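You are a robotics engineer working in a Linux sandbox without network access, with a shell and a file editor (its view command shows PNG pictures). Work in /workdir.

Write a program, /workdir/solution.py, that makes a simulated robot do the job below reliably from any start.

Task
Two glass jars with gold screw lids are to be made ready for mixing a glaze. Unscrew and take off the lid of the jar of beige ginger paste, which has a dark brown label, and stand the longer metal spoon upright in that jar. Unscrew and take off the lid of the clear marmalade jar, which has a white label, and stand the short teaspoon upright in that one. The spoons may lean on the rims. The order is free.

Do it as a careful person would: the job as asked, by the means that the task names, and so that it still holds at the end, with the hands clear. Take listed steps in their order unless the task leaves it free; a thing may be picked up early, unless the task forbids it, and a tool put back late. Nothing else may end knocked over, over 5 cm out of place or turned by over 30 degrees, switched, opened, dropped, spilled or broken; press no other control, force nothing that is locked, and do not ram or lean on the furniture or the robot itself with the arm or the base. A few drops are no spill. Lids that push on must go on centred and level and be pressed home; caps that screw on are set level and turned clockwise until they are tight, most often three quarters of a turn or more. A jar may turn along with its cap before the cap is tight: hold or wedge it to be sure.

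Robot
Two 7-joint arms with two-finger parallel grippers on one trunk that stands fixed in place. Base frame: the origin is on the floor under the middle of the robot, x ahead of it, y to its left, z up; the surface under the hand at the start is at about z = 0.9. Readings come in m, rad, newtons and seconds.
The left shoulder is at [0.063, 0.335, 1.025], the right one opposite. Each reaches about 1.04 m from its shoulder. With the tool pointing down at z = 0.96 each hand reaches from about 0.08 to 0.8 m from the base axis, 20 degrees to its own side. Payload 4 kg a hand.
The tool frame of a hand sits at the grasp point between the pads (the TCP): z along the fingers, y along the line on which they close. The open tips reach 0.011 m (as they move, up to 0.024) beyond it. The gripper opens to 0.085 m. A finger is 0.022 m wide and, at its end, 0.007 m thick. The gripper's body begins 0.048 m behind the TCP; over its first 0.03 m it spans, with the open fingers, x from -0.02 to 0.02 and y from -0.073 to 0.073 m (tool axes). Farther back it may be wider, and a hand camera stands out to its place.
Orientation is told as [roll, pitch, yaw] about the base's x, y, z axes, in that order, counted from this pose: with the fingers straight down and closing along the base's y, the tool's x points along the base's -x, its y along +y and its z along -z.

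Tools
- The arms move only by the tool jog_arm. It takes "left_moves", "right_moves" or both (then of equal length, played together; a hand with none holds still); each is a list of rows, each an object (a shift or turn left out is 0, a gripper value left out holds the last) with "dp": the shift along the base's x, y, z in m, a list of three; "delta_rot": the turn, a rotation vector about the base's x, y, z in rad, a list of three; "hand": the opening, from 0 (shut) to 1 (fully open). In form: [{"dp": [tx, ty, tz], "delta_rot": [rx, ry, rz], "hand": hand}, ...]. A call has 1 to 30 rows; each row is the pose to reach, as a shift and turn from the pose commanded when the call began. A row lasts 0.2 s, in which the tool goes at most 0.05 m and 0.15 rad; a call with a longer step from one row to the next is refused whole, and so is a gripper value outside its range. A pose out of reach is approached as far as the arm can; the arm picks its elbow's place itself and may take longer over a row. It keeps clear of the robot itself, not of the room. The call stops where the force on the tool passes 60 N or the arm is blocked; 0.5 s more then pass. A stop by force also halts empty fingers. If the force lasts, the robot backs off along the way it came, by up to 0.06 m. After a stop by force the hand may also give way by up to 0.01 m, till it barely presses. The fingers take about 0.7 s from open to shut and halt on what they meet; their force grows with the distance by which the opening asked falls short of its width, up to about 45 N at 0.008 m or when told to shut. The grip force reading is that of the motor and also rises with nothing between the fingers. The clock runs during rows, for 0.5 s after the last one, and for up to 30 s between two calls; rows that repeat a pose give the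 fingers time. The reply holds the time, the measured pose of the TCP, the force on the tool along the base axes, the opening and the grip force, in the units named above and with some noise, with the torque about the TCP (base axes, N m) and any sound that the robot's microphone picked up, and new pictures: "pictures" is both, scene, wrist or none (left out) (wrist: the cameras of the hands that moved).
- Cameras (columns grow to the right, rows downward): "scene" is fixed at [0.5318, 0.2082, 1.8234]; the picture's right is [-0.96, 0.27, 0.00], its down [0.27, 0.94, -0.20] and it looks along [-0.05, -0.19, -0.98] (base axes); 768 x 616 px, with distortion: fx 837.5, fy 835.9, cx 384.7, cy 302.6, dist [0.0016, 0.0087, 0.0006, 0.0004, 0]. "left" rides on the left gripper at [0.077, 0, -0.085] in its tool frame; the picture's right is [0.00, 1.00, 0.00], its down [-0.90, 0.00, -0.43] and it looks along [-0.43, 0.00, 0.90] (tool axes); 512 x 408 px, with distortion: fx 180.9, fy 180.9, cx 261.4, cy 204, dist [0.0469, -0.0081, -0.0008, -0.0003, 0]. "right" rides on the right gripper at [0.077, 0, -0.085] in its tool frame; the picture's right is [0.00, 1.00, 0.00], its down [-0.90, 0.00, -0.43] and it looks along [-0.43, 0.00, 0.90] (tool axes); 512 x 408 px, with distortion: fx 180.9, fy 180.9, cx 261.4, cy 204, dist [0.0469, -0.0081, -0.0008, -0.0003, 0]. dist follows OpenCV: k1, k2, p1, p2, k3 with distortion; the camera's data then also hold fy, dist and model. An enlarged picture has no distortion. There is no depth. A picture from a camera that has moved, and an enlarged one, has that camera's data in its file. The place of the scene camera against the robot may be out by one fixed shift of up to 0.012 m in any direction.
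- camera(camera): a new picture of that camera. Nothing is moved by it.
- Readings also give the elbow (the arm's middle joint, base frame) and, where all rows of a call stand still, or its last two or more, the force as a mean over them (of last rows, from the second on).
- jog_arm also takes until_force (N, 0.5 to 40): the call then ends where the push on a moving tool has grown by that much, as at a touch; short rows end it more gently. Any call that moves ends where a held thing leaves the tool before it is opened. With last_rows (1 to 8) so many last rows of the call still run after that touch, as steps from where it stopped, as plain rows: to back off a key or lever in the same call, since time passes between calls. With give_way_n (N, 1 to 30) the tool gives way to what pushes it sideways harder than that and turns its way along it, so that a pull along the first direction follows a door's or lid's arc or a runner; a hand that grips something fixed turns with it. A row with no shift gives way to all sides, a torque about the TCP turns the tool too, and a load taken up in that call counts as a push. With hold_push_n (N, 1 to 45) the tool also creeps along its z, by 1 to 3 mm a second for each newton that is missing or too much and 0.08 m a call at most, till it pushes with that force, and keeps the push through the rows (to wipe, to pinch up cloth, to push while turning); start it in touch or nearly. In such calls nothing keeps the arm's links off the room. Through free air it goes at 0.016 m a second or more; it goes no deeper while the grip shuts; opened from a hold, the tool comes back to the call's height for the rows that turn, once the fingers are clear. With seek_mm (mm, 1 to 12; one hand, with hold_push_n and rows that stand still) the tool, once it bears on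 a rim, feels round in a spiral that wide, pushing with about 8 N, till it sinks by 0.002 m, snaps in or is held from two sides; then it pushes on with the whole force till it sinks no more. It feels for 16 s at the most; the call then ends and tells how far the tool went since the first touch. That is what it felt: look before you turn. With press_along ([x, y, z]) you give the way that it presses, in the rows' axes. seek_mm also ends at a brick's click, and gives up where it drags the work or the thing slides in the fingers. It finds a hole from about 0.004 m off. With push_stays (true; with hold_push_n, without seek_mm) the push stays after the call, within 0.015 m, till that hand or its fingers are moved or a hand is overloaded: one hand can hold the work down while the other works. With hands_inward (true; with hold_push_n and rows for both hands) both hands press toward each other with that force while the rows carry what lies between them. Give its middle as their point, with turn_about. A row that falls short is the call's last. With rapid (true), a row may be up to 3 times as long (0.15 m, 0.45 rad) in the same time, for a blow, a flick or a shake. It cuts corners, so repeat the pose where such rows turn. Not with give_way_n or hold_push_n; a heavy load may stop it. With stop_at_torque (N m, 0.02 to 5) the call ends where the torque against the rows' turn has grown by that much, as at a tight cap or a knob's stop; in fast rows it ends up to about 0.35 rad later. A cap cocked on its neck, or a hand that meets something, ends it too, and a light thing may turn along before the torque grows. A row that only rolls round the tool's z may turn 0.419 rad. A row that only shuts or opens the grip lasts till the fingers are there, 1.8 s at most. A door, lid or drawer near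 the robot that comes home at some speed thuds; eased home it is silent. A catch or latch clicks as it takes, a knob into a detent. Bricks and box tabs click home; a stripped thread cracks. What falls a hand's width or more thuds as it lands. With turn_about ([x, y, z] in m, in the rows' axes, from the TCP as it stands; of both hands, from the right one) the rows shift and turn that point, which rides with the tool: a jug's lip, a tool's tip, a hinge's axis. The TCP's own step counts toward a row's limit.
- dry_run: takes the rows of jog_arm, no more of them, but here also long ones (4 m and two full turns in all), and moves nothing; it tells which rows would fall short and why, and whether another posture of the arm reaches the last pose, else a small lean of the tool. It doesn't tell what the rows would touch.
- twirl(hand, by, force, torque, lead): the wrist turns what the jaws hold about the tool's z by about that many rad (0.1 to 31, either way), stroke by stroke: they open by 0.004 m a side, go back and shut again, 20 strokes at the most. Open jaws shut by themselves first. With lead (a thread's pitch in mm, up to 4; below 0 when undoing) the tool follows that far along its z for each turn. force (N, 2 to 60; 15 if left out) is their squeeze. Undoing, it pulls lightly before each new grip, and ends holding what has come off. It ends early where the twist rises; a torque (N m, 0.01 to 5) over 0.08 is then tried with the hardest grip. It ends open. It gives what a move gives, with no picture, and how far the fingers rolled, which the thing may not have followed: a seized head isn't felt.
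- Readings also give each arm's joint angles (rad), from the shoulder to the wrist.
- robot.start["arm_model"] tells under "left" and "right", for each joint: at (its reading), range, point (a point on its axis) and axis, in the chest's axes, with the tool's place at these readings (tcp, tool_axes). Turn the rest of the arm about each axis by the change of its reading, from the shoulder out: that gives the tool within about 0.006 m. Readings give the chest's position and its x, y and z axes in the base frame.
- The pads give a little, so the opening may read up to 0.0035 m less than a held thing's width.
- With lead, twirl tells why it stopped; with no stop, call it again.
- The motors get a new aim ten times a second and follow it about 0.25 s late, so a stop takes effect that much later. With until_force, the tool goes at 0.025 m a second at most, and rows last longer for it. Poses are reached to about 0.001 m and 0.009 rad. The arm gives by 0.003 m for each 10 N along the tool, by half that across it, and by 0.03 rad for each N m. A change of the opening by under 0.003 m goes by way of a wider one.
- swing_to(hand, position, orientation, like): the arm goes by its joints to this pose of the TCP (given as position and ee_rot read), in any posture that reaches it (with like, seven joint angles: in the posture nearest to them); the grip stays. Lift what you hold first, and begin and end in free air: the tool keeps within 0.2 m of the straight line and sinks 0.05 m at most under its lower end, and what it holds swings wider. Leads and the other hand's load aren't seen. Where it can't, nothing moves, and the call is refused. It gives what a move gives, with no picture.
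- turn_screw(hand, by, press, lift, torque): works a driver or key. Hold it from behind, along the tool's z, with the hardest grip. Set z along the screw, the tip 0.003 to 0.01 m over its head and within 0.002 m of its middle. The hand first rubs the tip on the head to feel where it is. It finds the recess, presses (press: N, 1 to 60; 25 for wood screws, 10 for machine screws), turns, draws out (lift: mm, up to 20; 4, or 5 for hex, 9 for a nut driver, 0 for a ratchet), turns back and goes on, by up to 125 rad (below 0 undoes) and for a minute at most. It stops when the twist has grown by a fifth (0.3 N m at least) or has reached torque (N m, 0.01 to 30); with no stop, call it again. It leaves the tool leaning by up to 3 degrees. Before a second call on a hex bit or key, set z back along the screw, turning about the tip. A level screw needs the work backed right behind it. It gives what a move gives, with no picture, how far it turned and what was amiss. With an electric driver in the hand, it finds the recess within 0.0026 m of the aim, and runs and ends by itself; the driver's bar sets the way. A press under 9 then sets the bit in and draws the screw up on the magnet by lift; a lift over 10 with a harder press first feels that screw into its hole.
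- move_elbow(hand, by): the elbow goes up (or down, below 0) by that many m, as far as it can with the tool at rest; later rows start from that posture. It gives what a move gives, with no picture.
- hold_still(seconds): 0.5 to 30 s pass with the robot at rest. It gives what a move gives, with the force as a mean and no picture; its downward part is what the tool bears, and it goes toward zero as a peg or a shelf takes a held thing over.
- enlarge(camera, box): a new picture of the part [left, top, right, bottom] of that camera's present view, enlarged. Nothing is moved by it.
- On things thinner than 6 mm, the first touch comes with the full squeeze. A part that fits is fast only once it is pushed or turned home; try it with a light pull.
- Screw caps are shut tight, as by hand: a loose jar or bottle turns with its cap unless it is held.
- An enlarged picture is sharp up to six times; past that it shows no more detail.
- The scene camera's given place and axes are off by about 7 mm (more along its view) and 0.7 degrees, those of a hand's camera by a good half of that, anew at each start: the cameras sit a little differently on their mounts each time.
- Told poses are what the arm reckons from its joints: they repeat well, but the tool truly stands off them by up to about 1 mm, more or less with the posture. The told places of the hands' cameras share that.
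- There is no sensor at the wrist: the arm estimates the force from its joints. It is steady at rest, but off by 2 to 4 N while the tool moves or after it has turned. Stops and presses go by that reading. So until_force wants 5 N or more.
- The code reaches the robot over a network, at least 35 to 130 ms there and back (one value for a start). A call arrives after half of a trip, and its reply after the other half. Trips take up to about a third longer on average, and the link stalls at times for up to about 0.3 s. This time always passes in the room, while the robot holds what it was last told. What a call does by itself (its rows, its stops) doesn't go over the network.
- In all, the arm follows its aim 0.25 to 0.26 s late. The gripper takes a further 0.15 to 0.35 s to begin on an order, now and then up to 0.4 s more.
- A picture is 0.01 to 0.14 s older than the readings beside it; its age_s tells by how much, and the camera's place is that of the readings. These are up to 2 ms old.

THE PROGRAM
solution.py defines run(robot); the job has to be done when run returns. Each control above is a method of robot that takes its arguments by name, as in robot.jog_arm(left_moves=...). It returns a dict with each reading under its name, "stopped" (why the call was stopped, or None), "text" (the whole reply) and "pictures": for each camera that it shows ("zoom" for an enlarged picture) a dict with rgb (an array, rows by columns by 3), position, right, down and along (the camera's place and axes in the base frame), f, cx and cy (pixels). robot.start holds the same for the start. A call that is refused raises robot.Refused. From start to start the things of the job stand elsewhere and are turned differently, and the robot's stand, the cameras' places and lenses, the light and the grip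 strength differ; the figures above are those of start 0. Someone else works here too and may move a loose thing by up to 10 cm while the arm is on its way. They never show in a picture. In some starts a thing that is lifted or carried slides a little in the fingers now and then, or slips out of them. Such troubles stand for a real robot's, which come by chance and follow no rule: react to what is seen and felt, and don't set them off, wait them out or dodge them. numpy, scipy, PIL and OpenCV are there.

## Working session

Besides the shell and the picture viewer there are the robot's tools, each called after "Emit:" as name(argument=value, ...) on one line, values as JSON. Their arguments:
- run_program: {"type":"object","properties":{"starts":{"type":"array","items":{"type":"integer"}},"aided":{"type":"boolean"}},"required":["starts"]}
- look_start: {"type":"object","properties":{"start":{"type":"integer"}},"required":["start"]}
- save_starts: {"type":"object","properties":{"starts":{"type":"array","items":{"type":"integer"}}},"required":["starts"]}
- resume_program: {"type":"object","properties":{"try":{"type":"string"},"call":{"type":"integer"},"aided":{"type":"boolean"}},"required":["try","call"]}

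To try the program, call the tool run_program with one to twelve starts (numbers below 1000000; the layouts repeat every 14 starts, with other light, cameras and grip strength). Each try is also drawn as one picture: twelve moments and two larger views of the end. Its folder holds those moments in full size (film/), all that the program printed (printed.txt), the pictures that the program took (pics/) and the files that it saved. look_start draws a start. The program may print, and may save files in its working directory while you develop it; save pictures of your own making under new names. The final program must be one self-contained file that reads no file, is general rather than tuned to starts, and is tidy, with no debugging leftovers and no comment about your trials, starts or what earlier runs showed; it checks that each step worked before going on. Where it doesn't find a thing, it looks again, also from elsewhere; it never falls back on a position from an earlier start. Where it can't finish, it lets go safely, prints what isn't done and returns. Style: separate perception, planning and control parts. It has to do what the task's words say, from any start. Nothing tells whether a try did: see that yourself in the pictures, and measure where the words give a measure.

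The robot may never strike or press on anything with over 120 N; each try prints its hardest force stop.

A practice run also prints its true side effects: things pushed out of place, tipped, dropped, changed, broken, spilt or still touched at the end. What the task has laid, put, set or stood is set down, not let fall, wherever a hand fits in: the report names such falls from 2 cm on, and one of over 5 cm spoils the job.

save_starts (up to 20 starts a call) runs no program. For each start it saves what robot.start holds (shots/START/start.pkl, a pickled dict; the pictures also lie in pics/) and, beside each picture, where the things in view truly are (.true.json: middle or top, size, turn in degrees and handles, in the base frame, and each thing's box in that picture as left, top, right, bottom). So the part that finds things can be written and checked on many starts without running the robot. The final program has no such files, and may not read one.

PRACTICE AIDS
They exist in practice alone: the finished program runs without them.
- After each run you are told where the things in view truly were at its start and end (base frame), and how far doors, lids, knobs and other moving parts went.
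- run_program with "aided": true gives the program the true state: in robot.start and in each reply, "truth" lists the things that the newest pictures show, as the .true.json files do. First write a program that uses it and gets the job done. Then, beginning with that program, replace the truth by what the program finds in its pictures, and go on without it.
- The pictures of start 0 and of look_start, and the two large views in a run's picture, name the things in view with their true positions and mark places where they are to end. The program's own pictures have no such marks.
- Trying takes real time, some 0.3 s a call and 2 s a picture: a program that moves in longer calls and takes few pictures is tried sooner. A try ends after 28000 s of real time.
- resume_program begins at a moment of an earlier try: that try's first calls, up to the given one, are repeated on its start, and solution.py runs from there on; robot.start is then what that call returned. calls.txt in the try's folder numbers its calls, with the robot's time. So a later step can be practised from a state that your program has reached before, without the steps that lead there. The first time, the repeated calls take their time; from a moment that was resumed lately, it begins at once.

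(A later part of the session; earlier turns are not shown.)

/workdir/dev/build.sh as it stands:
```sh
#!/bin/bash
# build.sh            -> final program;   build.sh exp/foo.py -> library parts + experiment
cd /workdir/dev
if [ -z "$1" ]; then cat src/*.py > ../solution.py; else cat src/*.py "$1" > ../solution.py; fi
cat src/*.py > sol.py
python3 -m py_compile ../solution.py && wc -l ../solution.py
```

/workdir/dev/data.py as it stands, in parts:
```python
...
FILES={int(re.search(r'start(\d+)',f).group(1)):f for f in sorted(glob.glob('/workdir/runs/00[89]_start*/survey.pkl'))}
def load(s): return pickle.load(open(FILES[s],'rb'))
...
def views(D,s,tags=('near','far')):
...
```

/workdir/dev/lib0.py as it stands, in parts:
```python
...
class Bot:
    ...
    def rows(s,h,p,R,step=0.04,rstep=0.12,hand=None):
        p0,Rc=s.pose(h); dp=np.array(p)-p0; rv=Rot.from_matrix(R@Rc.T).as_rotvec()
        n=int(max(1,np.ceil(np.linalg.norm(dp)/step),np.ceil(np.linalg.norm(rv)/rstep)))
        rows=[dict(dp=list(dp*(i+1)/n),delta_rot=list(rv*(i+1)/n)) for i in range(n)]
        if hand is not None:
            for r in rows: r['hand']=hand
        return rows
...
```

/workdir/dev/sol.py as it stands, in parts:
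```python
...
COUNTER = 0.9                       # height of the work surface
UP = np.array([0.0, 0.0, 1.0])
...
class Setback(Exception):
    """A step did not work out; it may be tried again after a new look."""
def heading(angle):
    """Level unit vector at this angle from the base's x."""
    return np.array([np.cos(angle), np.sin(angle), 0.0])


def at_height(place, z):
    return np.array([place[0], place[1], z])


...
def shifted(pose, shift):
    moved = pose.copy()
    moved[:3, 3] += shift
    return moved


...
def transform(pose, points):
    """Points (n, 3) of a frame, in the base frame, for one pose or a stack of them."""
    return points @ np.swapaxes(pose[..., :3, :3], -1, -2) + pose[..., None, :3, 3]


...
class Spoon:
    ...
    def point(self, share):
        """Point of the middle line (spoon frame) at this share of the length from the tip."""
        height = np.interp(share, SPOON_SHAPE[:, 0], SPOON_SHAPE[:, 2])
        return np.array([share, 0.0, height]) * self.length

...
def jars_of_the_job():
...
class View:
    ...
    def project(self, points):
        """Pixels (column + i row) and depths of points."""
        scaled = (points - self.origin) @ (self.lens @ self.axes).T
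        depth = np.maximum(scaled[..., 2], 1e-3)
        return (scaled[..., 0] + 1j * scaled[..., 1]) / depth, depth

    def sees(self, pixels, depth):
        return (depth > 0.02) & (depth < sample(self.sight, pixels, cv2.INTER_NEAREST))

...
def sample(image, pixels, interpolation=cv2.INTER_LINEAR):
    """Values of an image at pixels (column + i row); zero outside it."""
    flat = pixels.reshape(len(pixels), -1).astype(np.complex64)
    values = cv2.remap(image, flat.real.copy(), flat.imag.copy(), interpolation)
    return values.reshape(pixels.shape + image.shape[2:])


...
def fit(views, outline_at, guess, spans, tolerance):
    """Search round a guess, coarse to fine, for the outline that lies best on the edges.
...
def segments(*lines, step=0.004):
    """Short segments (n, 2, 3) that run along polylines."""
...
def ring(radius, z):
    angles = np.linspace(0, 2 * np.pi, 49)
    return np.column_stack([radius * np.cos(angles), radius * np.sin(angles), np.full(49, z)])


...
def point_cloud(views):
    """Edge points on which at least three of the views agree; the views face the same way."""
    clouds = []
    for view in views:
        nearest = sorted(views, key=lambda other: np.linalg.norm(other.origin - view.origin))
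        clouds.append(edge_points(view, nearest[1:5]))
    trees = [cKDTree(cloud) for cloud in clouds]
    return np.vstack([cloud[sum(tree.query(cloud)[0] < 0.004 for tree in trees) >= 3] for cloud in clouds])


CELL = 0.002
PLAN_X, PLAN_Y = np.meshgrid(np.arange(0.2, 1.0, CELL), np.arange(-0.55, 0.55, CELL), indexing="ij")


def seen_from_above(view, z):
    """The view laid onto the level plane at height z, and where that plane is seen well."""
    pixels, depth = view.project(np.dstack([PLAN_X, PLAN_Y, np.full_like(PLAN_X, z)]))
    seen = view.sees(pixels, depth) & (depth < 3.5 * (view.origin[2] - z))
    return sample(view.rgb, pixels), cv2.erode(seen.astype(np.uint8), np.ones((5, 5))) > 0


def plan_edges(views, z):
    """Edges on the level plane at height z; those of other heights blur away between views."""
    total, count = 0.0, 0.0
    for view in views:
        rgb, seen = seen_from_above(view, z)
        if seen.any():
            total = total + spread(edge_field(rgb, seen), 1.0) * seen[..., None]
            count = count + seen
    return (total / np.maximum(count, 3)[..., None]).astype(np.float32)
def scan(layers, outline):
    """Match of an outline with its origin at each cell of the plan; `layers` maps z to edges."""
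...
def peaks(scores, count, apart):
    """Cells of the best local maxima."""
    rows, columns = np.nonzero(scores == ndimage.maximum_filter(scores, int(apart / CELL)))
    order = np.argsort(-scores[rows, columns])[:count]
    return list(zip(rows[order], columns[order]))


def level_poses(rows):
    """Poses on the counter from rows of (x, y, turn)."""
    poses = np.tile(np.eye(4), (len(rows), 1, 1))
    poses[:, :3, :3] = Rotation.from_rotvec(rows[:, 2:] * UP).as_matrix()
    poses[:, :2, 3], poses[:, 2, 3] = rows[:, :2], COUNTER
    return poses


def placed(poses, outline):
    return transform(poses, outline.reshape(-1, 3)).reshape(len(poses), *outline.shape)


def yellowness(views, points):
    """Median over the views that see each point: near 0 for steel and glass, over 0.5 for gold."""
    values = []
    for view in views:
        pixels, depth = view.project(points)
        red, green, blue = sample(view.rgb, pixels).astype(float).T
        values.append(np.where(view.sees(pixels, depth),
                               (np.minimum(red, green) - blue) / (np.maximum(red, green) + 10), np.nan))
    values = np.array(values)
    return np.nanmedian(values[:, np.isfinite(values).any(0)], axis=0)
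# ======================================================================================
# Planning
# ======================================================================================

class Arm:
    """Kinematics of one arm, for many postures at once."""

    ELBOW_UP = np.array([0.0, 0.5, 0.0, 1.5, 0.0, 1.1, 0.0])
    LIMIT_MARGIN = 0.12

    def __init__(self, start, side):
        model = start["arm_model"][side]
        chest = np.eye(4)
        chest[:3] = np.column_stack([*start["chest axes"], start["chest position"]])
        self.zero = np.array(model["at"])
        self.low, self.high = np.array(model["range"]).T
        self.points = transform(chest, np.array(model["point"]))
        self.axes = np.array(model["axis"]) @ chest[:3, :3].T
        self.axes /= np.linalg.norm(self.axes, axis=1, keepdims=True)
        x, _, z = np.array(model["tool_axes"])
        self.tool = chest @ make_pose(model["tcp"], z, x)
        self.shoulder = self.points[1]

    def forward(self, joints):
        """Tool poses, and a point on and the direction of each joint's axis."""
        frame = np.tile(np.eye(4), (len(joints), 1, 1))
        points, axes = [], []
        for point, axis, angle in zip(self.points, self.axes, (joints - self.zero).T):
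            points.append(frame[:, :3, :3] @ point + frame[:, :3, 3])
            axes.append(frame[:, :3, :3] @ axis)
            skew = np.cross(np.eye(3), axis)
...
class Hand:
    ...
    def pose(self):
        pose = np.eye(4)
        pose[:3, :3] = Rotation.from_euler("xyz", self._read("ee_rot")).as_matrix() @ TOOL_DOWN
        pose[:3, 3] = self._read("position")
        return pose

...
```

View /workdir/dev/v.png

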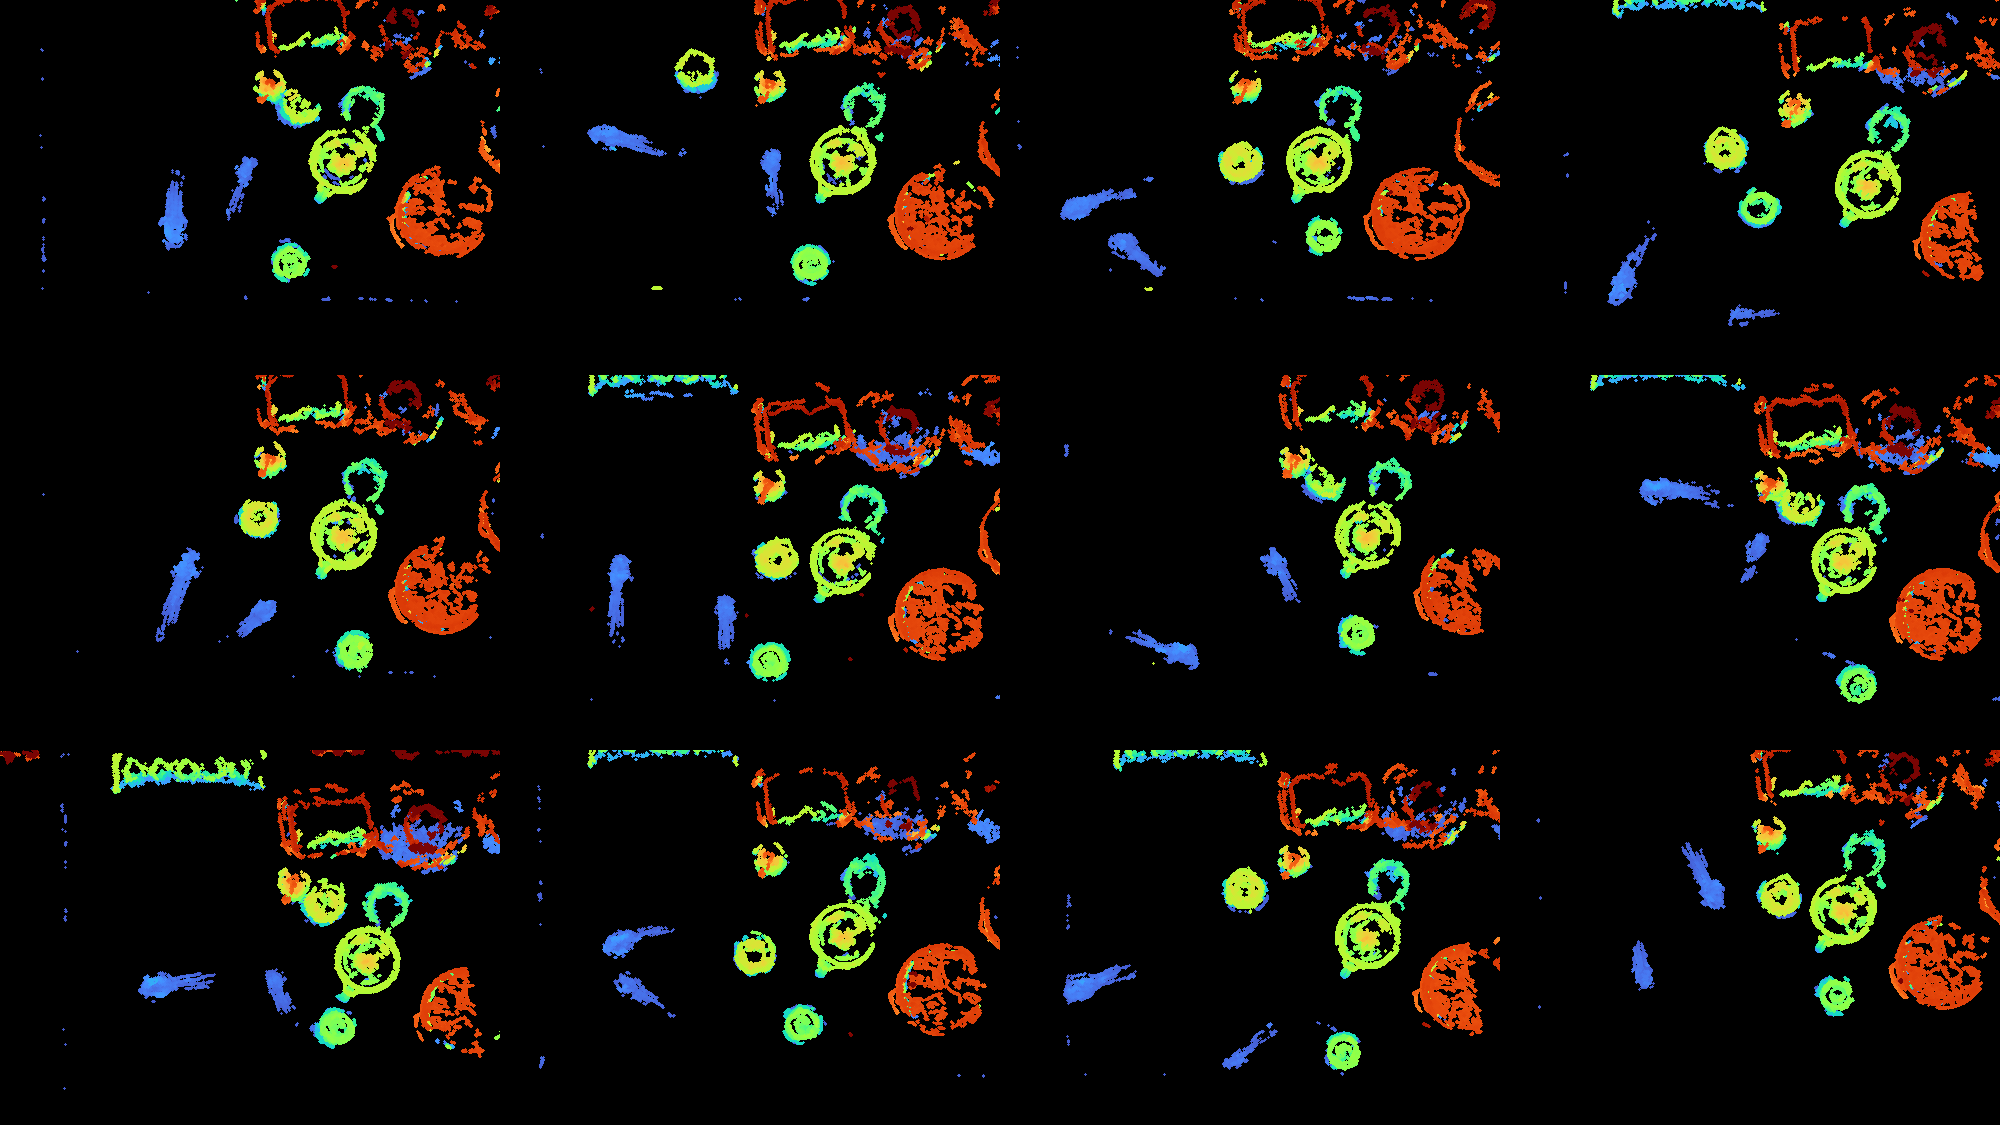

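```bash
cd /workdir/dev && python3 - <<'E'
p='src/11_stereo.py'; s=open(p).read()
s=s[:s.index('    return np.vstack([cloud[sum(')]+'''    return np.vstack([cloud[sum(tree.query(cloud)[0] < 0.004 for tree in trees) >= 3]
                      for cloud in clouds])


def without_specks(cloud):
    """The points in front of the robot that have many neighbours."""
    cloud = cloud[cloud[:, 0] > 0.2]
    return cloud[cKDTree(cloud).query(cloud, k=[15])[0][:, 0] < 0.012]


def counter_border(cloud):
    """Lines (outward normal, offset) that bound the counter."""
    level = cloud[np.abs(cloud[:, 2] - COUNTER) < 0.008, :2]
    if len(level) < 100:
        raise Setback("the counter is not to be seen")
    return ConvexHull(level).equations


def inside(border, places):
    """How far places lie within the counter's border."""
    return -(places[..., :2] @ border[:, :2].T + border[:, 2]).max(-1)
'''
open(p,'w').write(s)
E
cat > src/14_scene.py <<'E'


class Scene:
    """The counter with what stands on it and hangs over it; tells how much room there is."""

    VOXEL = 0.005
    CORNER = np.array([0.15, -0.7, COUNTER])
    SHAPE = (190, 280, 84)

    def __init__(self, cloud, border, jars):
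        self.border, self.jars = border, jars
        hangs = cloud[:, 2] > COUNTER + (self.SHAPE[2] - 1) * self.VOXEL
        self.cupboard = self._lower_front_edge(cloud[hangs])
        loose = np.where(inside(border, cloud) > 0.015, 0.008, 0.025)
        clutter = cloud[~hangs & (cloud[:, 2] > COUNTER + loose)]
        for x, y, radius, top in self.posts():
            halo = 0.005 if top > COUNTER + 0.03 else 0.02
            clutter = clutter[(np.hypot(clutter[:, 0] - x, clutter[:, 1] - y) > radius + halo)
                              | (clutter[:, 2] > top + 0.03 + radius)]
        solid = np.arange(self.SHAPE[2]) <= self._heights(clutter)[..., None]
        self.distance = (ndimage.distance_transform_edt(~solid) * self.VOXEL).astype(np.float32)

    @staticmethod
    def _lower_front_edge(hanging):
        """(x, z) beyond and above which all is taken, with room for handles and fittings."""
        if len(hanging) < 100:
            return np.array([np.inf, np.inf])
        front = np.percentile(hanging[:, 0], 1)
        underside = np.percentile(hanging[hanging[:, 0] < front + 0.15, 2], 2)
        return np.array([front - 0.035, underside - 0.01])

    def _heights(self, points):
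        """Top voxel of each column, -1 for none; groups of only a few points are left out."""
        cells = np.rint((points - self.CORNER) / self.VOXEL).astype(int)
        x, y, z = cells[((cells >= 0) & (cells < self.SHAPE)).all(1)].T
        heights = np.full(self.SHAPE[:2], -1)
        np.maximum.at(heights, (x, y), z)
        groups, count = ndimage.label(ndimage.binary_dilation(heights >= 0), np.ones((3, 3)))
        heights[np.bincount(groups[x, y], minlength=count + 1)[groups] < 120] = -1
        return ndimage.grey_closing(heights, 3)

    def posts(self, ignore=()):
        """The things of the job as upright cylinders (x, y, radius, top)."""
        posts = []
        for jar in self.jars:
            spoon = jar.spoon
            if jar.place is not None and jar.name not in ignore:
                posts.append((*jar.place[:2], jar.radius, jar.top))
            if jar.lid_place is not None:
                posts.append((*jar.lid_place[:2], jar.lid_radius, COUNTER + 0.015))
            if spoon.name in ignore:
                continue
            if spoon.standing and jar.place is not None:
                posts.append((*jar.place[:2], 0.3 * spoon.length, COUNTER + spoon.length + 0.005))
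            elif spoon.pose is not None:
                balls = spoon.balls()
                posts += [(*centre[:2], radius, COUNTER + 0.018)
                          for centre, radius in zip(transform(spoon.pose, balls[:, :3]), balls[:, 3])]
        return posts

    def room(self, centres, radii, ignore=()):
        """Least distance from each set of balls (..., m) to all but the things named."""
        x, y, z = np.moveaxis(centres, -1, 0)
        cells = np.moveaxis((centres - self.CORNER) / self.VOXEL, -1, 0)
        room = ndimage.map_coordinates(self.distance, cells, order=1, mode="nearest")
        room = np.minimum(room, corner_distance(self.cupboard[0] - x, self.cupboard[1] - z))
        if "counter" not in ignore:
            room = np.minimum(room, z - COUNTER)
        for post_x, post_y, radius, top in self.posts(ignore):
            near = z < top + 0.12
            room[near] = np.minimum(room[near], corner_distance(
                np.hypot(x[near] - post_x, y[near] - post_y) - radius, z[near] - top))
        return (room - radii).min(-1)

    def floor_room(self, places, ignore=()):
        """Radius of the free patch of counter round each place."""
        centres = places[..., None, :] * [1, 1, 0] + COUNTER * UP
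        return np.minimum(self.room(centres, 0.0, (*ignore, "counter")), inside(self.border, places))


def corner_distance(first, second):
    """Signed distance to a solid from the signed distances to its two faces."""
    return np.hypot(np.maximum(first, 0), np.maximum(second, 0)) + np.minimum(np.maximum(first, second), 0)
E
python3 - <<'E'
p='src/12_search.py'; s=open(p).read()
s=s[:s.index('def yellowness')]+'''def yellowness(views, points):
    """Of each point, over the views that see it: near 0 for steel and glass, over 0.5 for gold."""
    values = []
    for view in views:
        pixels, depth = view.project(points[None])
        red, green, blue = sample(view.rgb, pixels)[0].astype(float).T
        value = (np.minimum(red, green) - blue) / (np.maximum(red, green) + 10)
        values.append(np.ma.array(value, mask=~view.sees(pixels, depth)[0]))
    return np.ma.median(np.ma.array(values), axis=0).filled(0.0)


def fit_jar(views, jar, place, closed, reach=0.012):
    """The jar's place near a guess, and how well it matches."""
    outline = jar.outline(closed)
    if len(views) == 1:
        toward = views[0].origin - place
        spread_angle = np.arccos(min(jar.radius / np.hypot(*toward[:2]), 1))
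        sides = [jar.radius * heading(np.arctan2(toward[1], toward[0]) + sign * spread_angle)
                 for sign in (-1, 1)]
        if np.hypot(*toward[:2]) > 0.5 * toward[2]:
            outline = np.vstack([outline, segments(
                *[(side + 0.015 * UP, side + (jar.shoulder - 0.005) * UP) for side in sides], step=0.006)])
    best, score = fit(views, lambda rows: placed(level_poses(np.pad(rows, ((0, 0), (0, 1)))), outline),
                      place[:2], [reach, reach], reach / 3)
    return at_height(best, COUNTER), score


def jar_candidates(views, jar, closed):
    """Places where the lid's or the mouth's rim seems to be, with their match, best first."""
    outline = jar.outline(closed) + COUNTER * UP
    z = outline[0, 0, 2]
    scores = scan({z: plan_edges(views, z)}, outline)
    if not closed:
        scores[np.hypot(PLAN_X - jar.place[0], PLAN_Y - jar.place[1]) > 0.13] = -1
    return [(np.array([PLAN_X[cell], PLAN_Y[cell], COUNTER]), scores[cell])
            for cell in peaks(scores, 4, 0.04)]


def jar_colours(views, jar, place):
    """Yellowness of the jar's top, of the air round the top, and of its body."""
    def median(radius, z):
        return float(np.median(yellowness(views, place + ring(radius, z))))
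    return (median(0.7 * jar.lid_radius, jar.lid_top), median(jar.lid_radius + 0.012, jar.lid_top),
            median(0.3 * jar.radius, 0.6 * jar.shoulder))


def spoon_candidates(views, border, spoon):
    """Poses at which this spoon may lie on the counter, likeliest first."""
    on_counter = inside(border, np.dstack([PLAN_X, PLAN_Y])) > 0.018
    layers = {z: plan_edges(views, z) * on_counter[..., None] for z in COUNTER + np.array([0.003, 0.009, 0.015])}
    turns = level_poses(np.array([(0, 0, turn) for turn in np.radians(np.arange(0, 360, 4))]))
    middle = np.array([spoon.length / 2, 0, 0])
    scores = np.array([scan(layers, outline)
                       for outline in placed(turns, spoon.outline(spoon.length / 22) - middle)])
    poses = []
    for row, column in peaks(scores.max(0), 5, 0.04):
        turn = turns[scores[:, row, column].argmax()]
        poses.append(shifted(turn, [PLAN_X[row, column], PLAN_Y[row, column], 0] - turn[:3, :3] @ middle))
    return poses


def fit_spoon(views, spoon, pose, normal, reach, swing):
    """The spoon's pose near a guess, and how well it matches.

    It may be shifted within the plane that has this normal, and turned about the normal."""
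    middle = transform(pose, spoon.point(0.5)[None])[0]
    across = np.cross(normal, pose[:3, 0])
    across /= np.linalg.norm(across)
    along = np.cross(across, normal)

    def poses(rows):
        moves = np.tile(np.eye(4), (len(rows), 1, 1))
        moves[:, :3, :3] = Rotation.from_rotvec(rows[:, 2:] * normal).as_matrix()
        moves[:, :3, 3] = middle - moves[:, :3, :3] @ middle + rows[:, :1] * along + rows[:, 1:2] * across
        return moves @ pose

    outline = spoon.outline()
    best, score = fit(views, lambda rows: placed(poses(rows), outline), [0, 0, 0],
                      [reach, reach, swing], reach / 3)
    return poses(best[None])[0], score
'''
open(p,'w').write(s)
E
cat > t_find.py <<'E'
from data import *
from sol import *
for s in [int(a) for a in sys.argv[1:]] or FILES:
    D=load(s); V=views(D,s); cloud=without_specks(np.vstack(pickle.load(open(f'cloud{s}.pkl','rb')))); border=counter_border(cloud)
    line=f'{s}:'; jars=jars_of_the_job()
    for jar,tn in zip(jars,('lid','gold jar lid')):
        tr=np.array(D['truth'][tn]['centre'])
        for p,sc in jar_candidates(V,jar,True)[:2]:
            d=np.linalg.norm((p-tr)[:2]); line+=f" {'*' if d<.01 else ''}{sc:.2f}[%.2f %.2f %.2f]"%jar_colours(V,jar,p)
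            if d<.01: p,sc=fit_jar(V,jar,p,True,.004); line+=f"({np.linalg.norm((p-tr)[:2])*1000:.1f})"; jar.place=p
        line+=' |'
    for jar,tn in zip(jars,('teaspoon','spoon')):
        sp=jar.spoon; tr=D['truth'][tn]; C=spoon_candidates([v for v in V if v.tag=='near'],border,sp)
        for i,P in enumerate(C):
            d=np.linalg.norm((P@[sp.length/2,0,0,1])[:2]-tr['centre'][:2]); dy=(np.degrees(np.arctan2(P[1,0],P[0,0]))-tr['yaw'])%360-180
            if d<.04:
                line+=f' #{i}({d*1000:.0f},{dy:.0f})'
                Z=views(D,s,(tn,))[:1]
                if Z:
                    P,sc=fit_spoon(Z,sp,P,UP,.018,.15); d=np.linalg.norm((P@[sp.length/2,0,0,1])[:2]-tr['centre'][:2]); dy=(np.degrees(np.arctan2(P[1,0],P[0,0]))-tr['yaw'])%360-180
                    oth=[j.spoon for j in jars if j is not jar][0]
                    line+=f'->{sc:.2f}({d*1000:.1f},{dy:.1f}) x{fit_spoon(Z,oth,P,UP,.018,.15)[1]:.2f}'
                sp.pose=P; break
        line+=' |'
    print(line,flush=True)
    pickle.dump((cloud,border,jars),open(f'found{s}.pkl','wb'))
E
./build.sh; time python3 t_find.py
```

```text
802 ../solution.py
1: *0.63[0.43 0.06 0.37](2.0) 0.31[0.17 0.15 0.48] | *0.39[0.44 0.14 0.33](1.5) 0.24[0.54 0.53 0.43] | #0(2,1)->0.81(1.9,0.6) x0.42 | #0(4,2)->0.72(2.4,0.3) x0.66 |
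10: *0.64[0.49 0.08 0.42](1.4) 0.29[0.18 0.19 0.57] | *0.54[0.48 0.35 0.36](1.2) 0.22[0.60 0.56 0.49] | #2(1,-0)->0.79(1.8,0.3) x0.44 | #0(1,-2)->0.78(1.8,0.8) x0.71 |
11: *0.60[0.49 0.07 0.41](1.1) 0.42[0.43 0.17 0.35] | *0.67[0.43 0.12 0.36](0.9) 0.23[0.54 0.53 0.38] | #0(1,0)->0.81(1.7,0.2) x0.46 | #0(4,0)->0.80(3.6,-0.1) x0.71 |
12: *0.54[0.55 0.15 0.52](2.9) 0.33[0.49 0.14 0.41] | *0.55[0.49 0.12 0.41](2.4) 0.22[0.63 0.57 0.51] | #0(1,-1)->0.74(1.2,0.3) x0.42 | #0(3,0)->0.72(3.5,-1.1) x0.63 |
13: *0.64[0.45 0.11 0.37](1.8) 0.35[0.49 0.26 0.38] | *0.52[0.49 0.16 0.39](2.0) 0.26[0.25 0.12 0.14] | #0(4,0)->0.90(3.8,0.4) x0.49 | #0(3,2)->0.75(3.7,0.0) x0.71 |
14: *0.64[0.39 0.05 0.36](1.1) 0.48[0.47 0.18 0.40] | *0.64[0.46 0.14 0.43](2.4) 0.23[0.58 0.58 0.53] | #1(2,2)->0.80(3.5,1.4) x0.45 | #0(1,1)->0.83(5.4,0.1) x0.66 |
16: *0.58[0.51 0.10 0.41](0.9) 0.24[0.48 0.19 0.35] | *0.41[0.48 0.20 0.35](1.9) 0.25[0.57 0.59 0.43] | #0(2,0)->0.79(3.0,1.1) x0.39 | #0(2,-1)->0.82(0.7,0.5) x0.68 |
17: *0.74[0.31 0.06 0.25](1.9) 0.33[0.49 0.24 0.35] | *0.58[0.50 0.18 0.36](1.4) 0.25[0.57 0.57 0.51] | #1(2,0)->0.80(0.5,0.8) x0.35 | #0(3,0)->0.84(1.6,1.2) x0.67 |
18: *0.52[0.46 0.12 0.46](4.3) 0.41[0.54 0.30 0.41] | *0.53[0.54 0.23 0.42](3.3) 0.25[0.62 0.58 0.57] | #0(3,1)->0.71(4.7,1.2) x0.41 | #0(1,-2)->0.82(1.8,0.3) x0.70 |
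5: *0.51[0.38 0.06 0.35](4.8) 0.41[0.45 0.18 0.42] | *0.50[0.45 0.16 0.43](2.4) 0.23[0.53 0.51 0.51] | #0(4,1)->0.76(1.9,0.4) x0.45 | #0(1,0)->0.78(2.2,-0.0) x0.70 |
6: *0.70[0.36 0.08 0.21](0.7) 0.38[0.48 0.13 0.37] | *0.66[0.47 0.10 0.37](2.0) 0.23[0.60 0.52 0.50] | #1(2,2)->0.87(2.0,0.9) x0.53 | #0(3,-1)->0.86(1.3,0.6) x0.73 |
7: *0.46[0.51 0.08 0.40](4.0) 0.43[0.48 0.15 0.37] | *0.50[0.48 0.13 0.38](2.6) 0.21[0.59 0.59 0.47] | #2(4,1)->0.64(3.9,0.5) x0.35 | #0(5,-2)->0.75(3.8,1.0) x0.71 |
8: *0.68[0.44 0.11 0.40](1.1) 0.35[0.50 0.21 0.38] | *0.59[0.50 0.15 0.40](2.9) 0.23[0.19 0.11 0.14] | #2(3,3)->0.79(2.8,-0.0) x0.40 | #0(4,2)->0.81(1.8,-0.4) x0.70 |
9: *0.53[0.50 0.11 0.44](4.5) 0.43[0.52 0.23 0.43] | *0.57[0.53 0.19 0.41](2.4) 0.23[0.64 0.55 0.55] | #0(3,0)->0.77(3.1,0.4) x0.39 | #0(2,-1)->0.71(3.0,0.1) x0.68 |
real	2m42.905s
user	2m42.967s
sys	0m6.304s
```

```bash
cd /workdir; ls dev dev/src dev/exp; cat dev/build.sh; cat dev/src/00_head.py dev/src/05_things.py
```

```text
dev:
__pycache__
build.sh
cloud.log
cloud1.pkl
cloud10.pkl
cloud11.pkl
cloud12.pkl
cloud13.pkl
cloud14.pkl
cloud16.pkl
cloud17.pkl
cloud18.pkl
cloud5.pkl
cloud6.pkl
cloud7.pkl
cloud8.pkl
cloud9.pkl
data.py
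exp
found1.pkl
found10.pkl
found11.pkl
found12.pkl
found13.pkl
found14.pkl
found16.pkl
found17.pkl
found18.pkl
found5.pkl
found6.pkl
found7.pkl
found8.pkl
found9.pkl
lib0.py
m0.png
m1.png
m2.png
m3.png
mont.py
mount.pkl
mount_ba.pkl
pts.pkl
sol.py
src
stereo0.py
t_ba.py
t_cloud.py
t_find.py
t_mount.py
t_over.py
t_scan.py
v.png
w.png

dev/exp:
collect.py
slip.py

dev/src:
00_head.py
05_things.py
10_perception.py
11_stereo.py
12_search.py
14_scene.py
20_arm.py
30_hand.py
#!/bin/bash
# build.sh            -> final program;   build.sh exp/foo.py -> library parts + experiment
cd /workdir/dev
if [ -z "$1" ]; then cat src/*.py > ../solution.py; else cat src/*.py "$1" > ../solution.py; fi
cat src/*.py > sol.py
python3 -m py_compile ../solution.py && wc -l ../solution.py
"""Unscrew the lids of two jars and stand a spoon in each.

Parts: facts and geometry, perception, planning, control, and the job itself.
Lengths are in metres, angles in radians, poses are 4 x 4 matrices in the base frame.
"""
import itertools
from dataclasses import dataclass

import cv2
import numpy as np
from scipy import ndimage, optimize
from scipy.spatial import ConvexHull, cKDTree
from scipy.spatial.transform import Rotation

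# ======================================================================================
# Facts and geometry
# ======================================================================================

COUNTER = 0.9                       # height of the work surface
UP = np.array([0.0, 0.0, 1.0])
TOOL_DOWN = np.diag([-1.0, 1.0, -1.0])   # tool axes at roll = pitch = yaw = 0
WIDE = 0.085                        # full opening of a gripper
PAD_HALF_WIDTH = 0.011
SIDES = ("left", "right")


class Setback(Exception):
    """A step did not work out; it may be tried again after a new look."""


def heading(angle):
    """Level unit vector at this angle from the base's x."""
    return np.array([np.cos(angle), np.sin(angle), 0.0])


def at_height(place, z):
    return np.array([place[0], place[1], z])


def make_pose(position, fingers, camera_side):
    """Tool pose whose z is along `fingers` and whose x leans to `camera_side`."""
    z = fingers / np.linalg.norm(fingers)
    x = camera_side - z * (camera_side @ z)
    x = x / np.linalg.norm(x)
    pose = np.eye(4)
    pose[:3] = np.column_stack([x, np.cross(z, x), z, position])
    return pose


def leaning_pose(position, toward, tilt, camera_above=True):
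    """Tool pose with the wrist leaning by `tilt` from the vertical to the heading `toward`."""
    out = heading(toward)
    upper_side = UP * np.sin(tilt) - out * np.cos(tilt)
    return make_pose(position, -UP * np.cos(tilt) - out * np.sin(tilt),
                     upper_side if camera_above else -upper_side)


def shifted(pose, shift):
    moved = pose.copy()
    moved[:3, 3] += shift
    return moved


def backed(pose, distance):
    """The pose drawn back along its own fingers."""
    return shifted(pose, -distance * pose[:3, 2])


def turned(pose, rotation_vector, centre):
    turn = np.eye(4)
    turn[:3, :3] = Rotation.from_rotvec(rotation_vector).as_matrix()
    turn[:3, 3] = centre - turn[:3, :3] @ centre
    return turn @ pose


def transform(pose, points):
    """Points (n, 3) of a frame, in the base frame, for one pose or a stack of them."""
    return points @ np.swapaxes(pose[..., :3, :3], -1, -2) + pose[..., None, :3, 3]


def tip_reach(opening):
    """How far the fingertips stand out beyond the TCP; the fingers swing on links."""
    return np.sqrt(0.0572 ** 2 - (opening / 2 - 0.0052) ** 2) - 0.033


def finger_balls(opening):
    """Balls (x, y, z, radius; tool frame) that cover the fingers and the palm."""
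    tip, pad = tip_reach(opening), opening / 2
    one = [(pad + 0.004, tip - 0.009, 0.011), (pad + 0.006, tip - 0.027, 0.012),
           (pad + 0.014, tip - 0.052, 0.017), (0.6 * pad + 0.004, -0.052, 0.017),
           (0.5 * pad + 0.036, -0.062, 0.017), (0.2 * pad + 0.046, -0.085, 0.017),
           (0.017, -0.076, 0.027)]
    return np.array([(0.0, sign * y, z, r) for y, z, r in one for sign in (-1, 1)])


WRIST_BALLS = np.array(
    [(0, 0, z, 0.041) for z in (-0.125, -0.155, -0.185, -0.215)] + [(0, 0, -0.25, 0.048)]
    + [(-0.037, y, z, 0.018) for y in (-0.009, 0.009) for z in (-0.096, -0.113)]    # cable box
    + [(0.081, 0, -0.1, 0.021), (0.055, 0, -0.116, 0.012)]                          # camera
    + [(x, y, -0.151, 0.019) for x in (0.04, 0.06) for y in (-0.032, 0, 0.032)])    # sensor bar


def hand_balls(opening):
    return np.vstack([finger_balls(opening), WRIST_BALLS])




# Along a spoon from the bowl's tip, in thousandths of its length:
# distance, half width, and height of the edge while it lies with the bowl up.
SPOON_SHAPE = np.array([
    (0, 0, 82), (0, 18, 82), (16, 42, 82), (42, 66, 82), (85, 90, 83), (132, 100, 84),
    (175, 103, 85), (222, 95, 86), (265, 74, 87), (296, 48, 88), (318, 24, 90), (345, 16, 92),
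    (423, 16, 87), (530, 21, 66), (635, 26, 42), (740, 29, 21), (820, 31, 11), (925, 32, 8),
    (968, 32, 12), (990, 23, 14), (1000, 0, 15)]) / 1000


@dataclass
class Spoon:
    """Its frame has the origin under the bowl's tip, x toward the handle, z out of the bowl."""
    name: str
    length: float
    pose: np.ndarray = None
    standing: bool = False

    def point(self, share):
        """Point of the middle line (spoon frame) at this share of the length from the tip."""
        height = np.interp(share, SPOON_SHAPE[:, 0], SPOON_SHAPE[:, 2])
        return np.array([share, 0.0, height]) * self.length

    def outline(self, step=0.004):
        edge = SPOON_SHAPE * self.length
        return segments(np.vstack([edge, edge[::-1] * [1, -1, 1]]), step=step)

    def balls(self):
        shares = np.linspace(0.08, 0.98, 13)
        widths = np.interp(shares, SPOON_SHAPE[:, 0], SPOON_SHAPE[:, 1]) * self.length
        return np.array([[*self.point(share), width + 0.001] for share, width in zip(shares, widths)])


@dataclass
class Jar:
    """Heights are counted from the counter."""
    name: str
    radius: float
    shoulder: float
    rim: float
    rim_radius: float
    lid_radius: float
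    lid_bottom: float
    lid_top: float
    filled: bool            # with beige paste; otherwise it is clear
    spoon: Spoon
    place: np.ndarray = None
    closed: bool = True
    lid_place: np.ndarray = None

    @property
    def top(self):
        return COUNTER + (self.lid_top if self.closed else self.rim)

    def outline(self, closed):
        if closed:
            return segments(ring(self.lid_radius, self.lid_top - 0.001))
        return segments(ring(self.rim_radius, self.rim))


def jars_of_the_job():
    return [Jar("marmalade jar", radius=0.036, shoulder=0.08, rim=0.103, rim_radius=0.028,
                lid_radius=0.0305, lid_bottom=0.092, lid_top=0.106, filled=False,
                spoon=Spoon("teaspoon", 0.14)),
            Jar("ginger paste jar", radius=0.0375, shoulder=0.106, rim=0.125, rim_radius=0.032,
                lid_radius=0.0345, lid_bottom=0.117, lid_top=0.128, filled=True,
                spoon=Spoon("long spoon", 0.189))]
```

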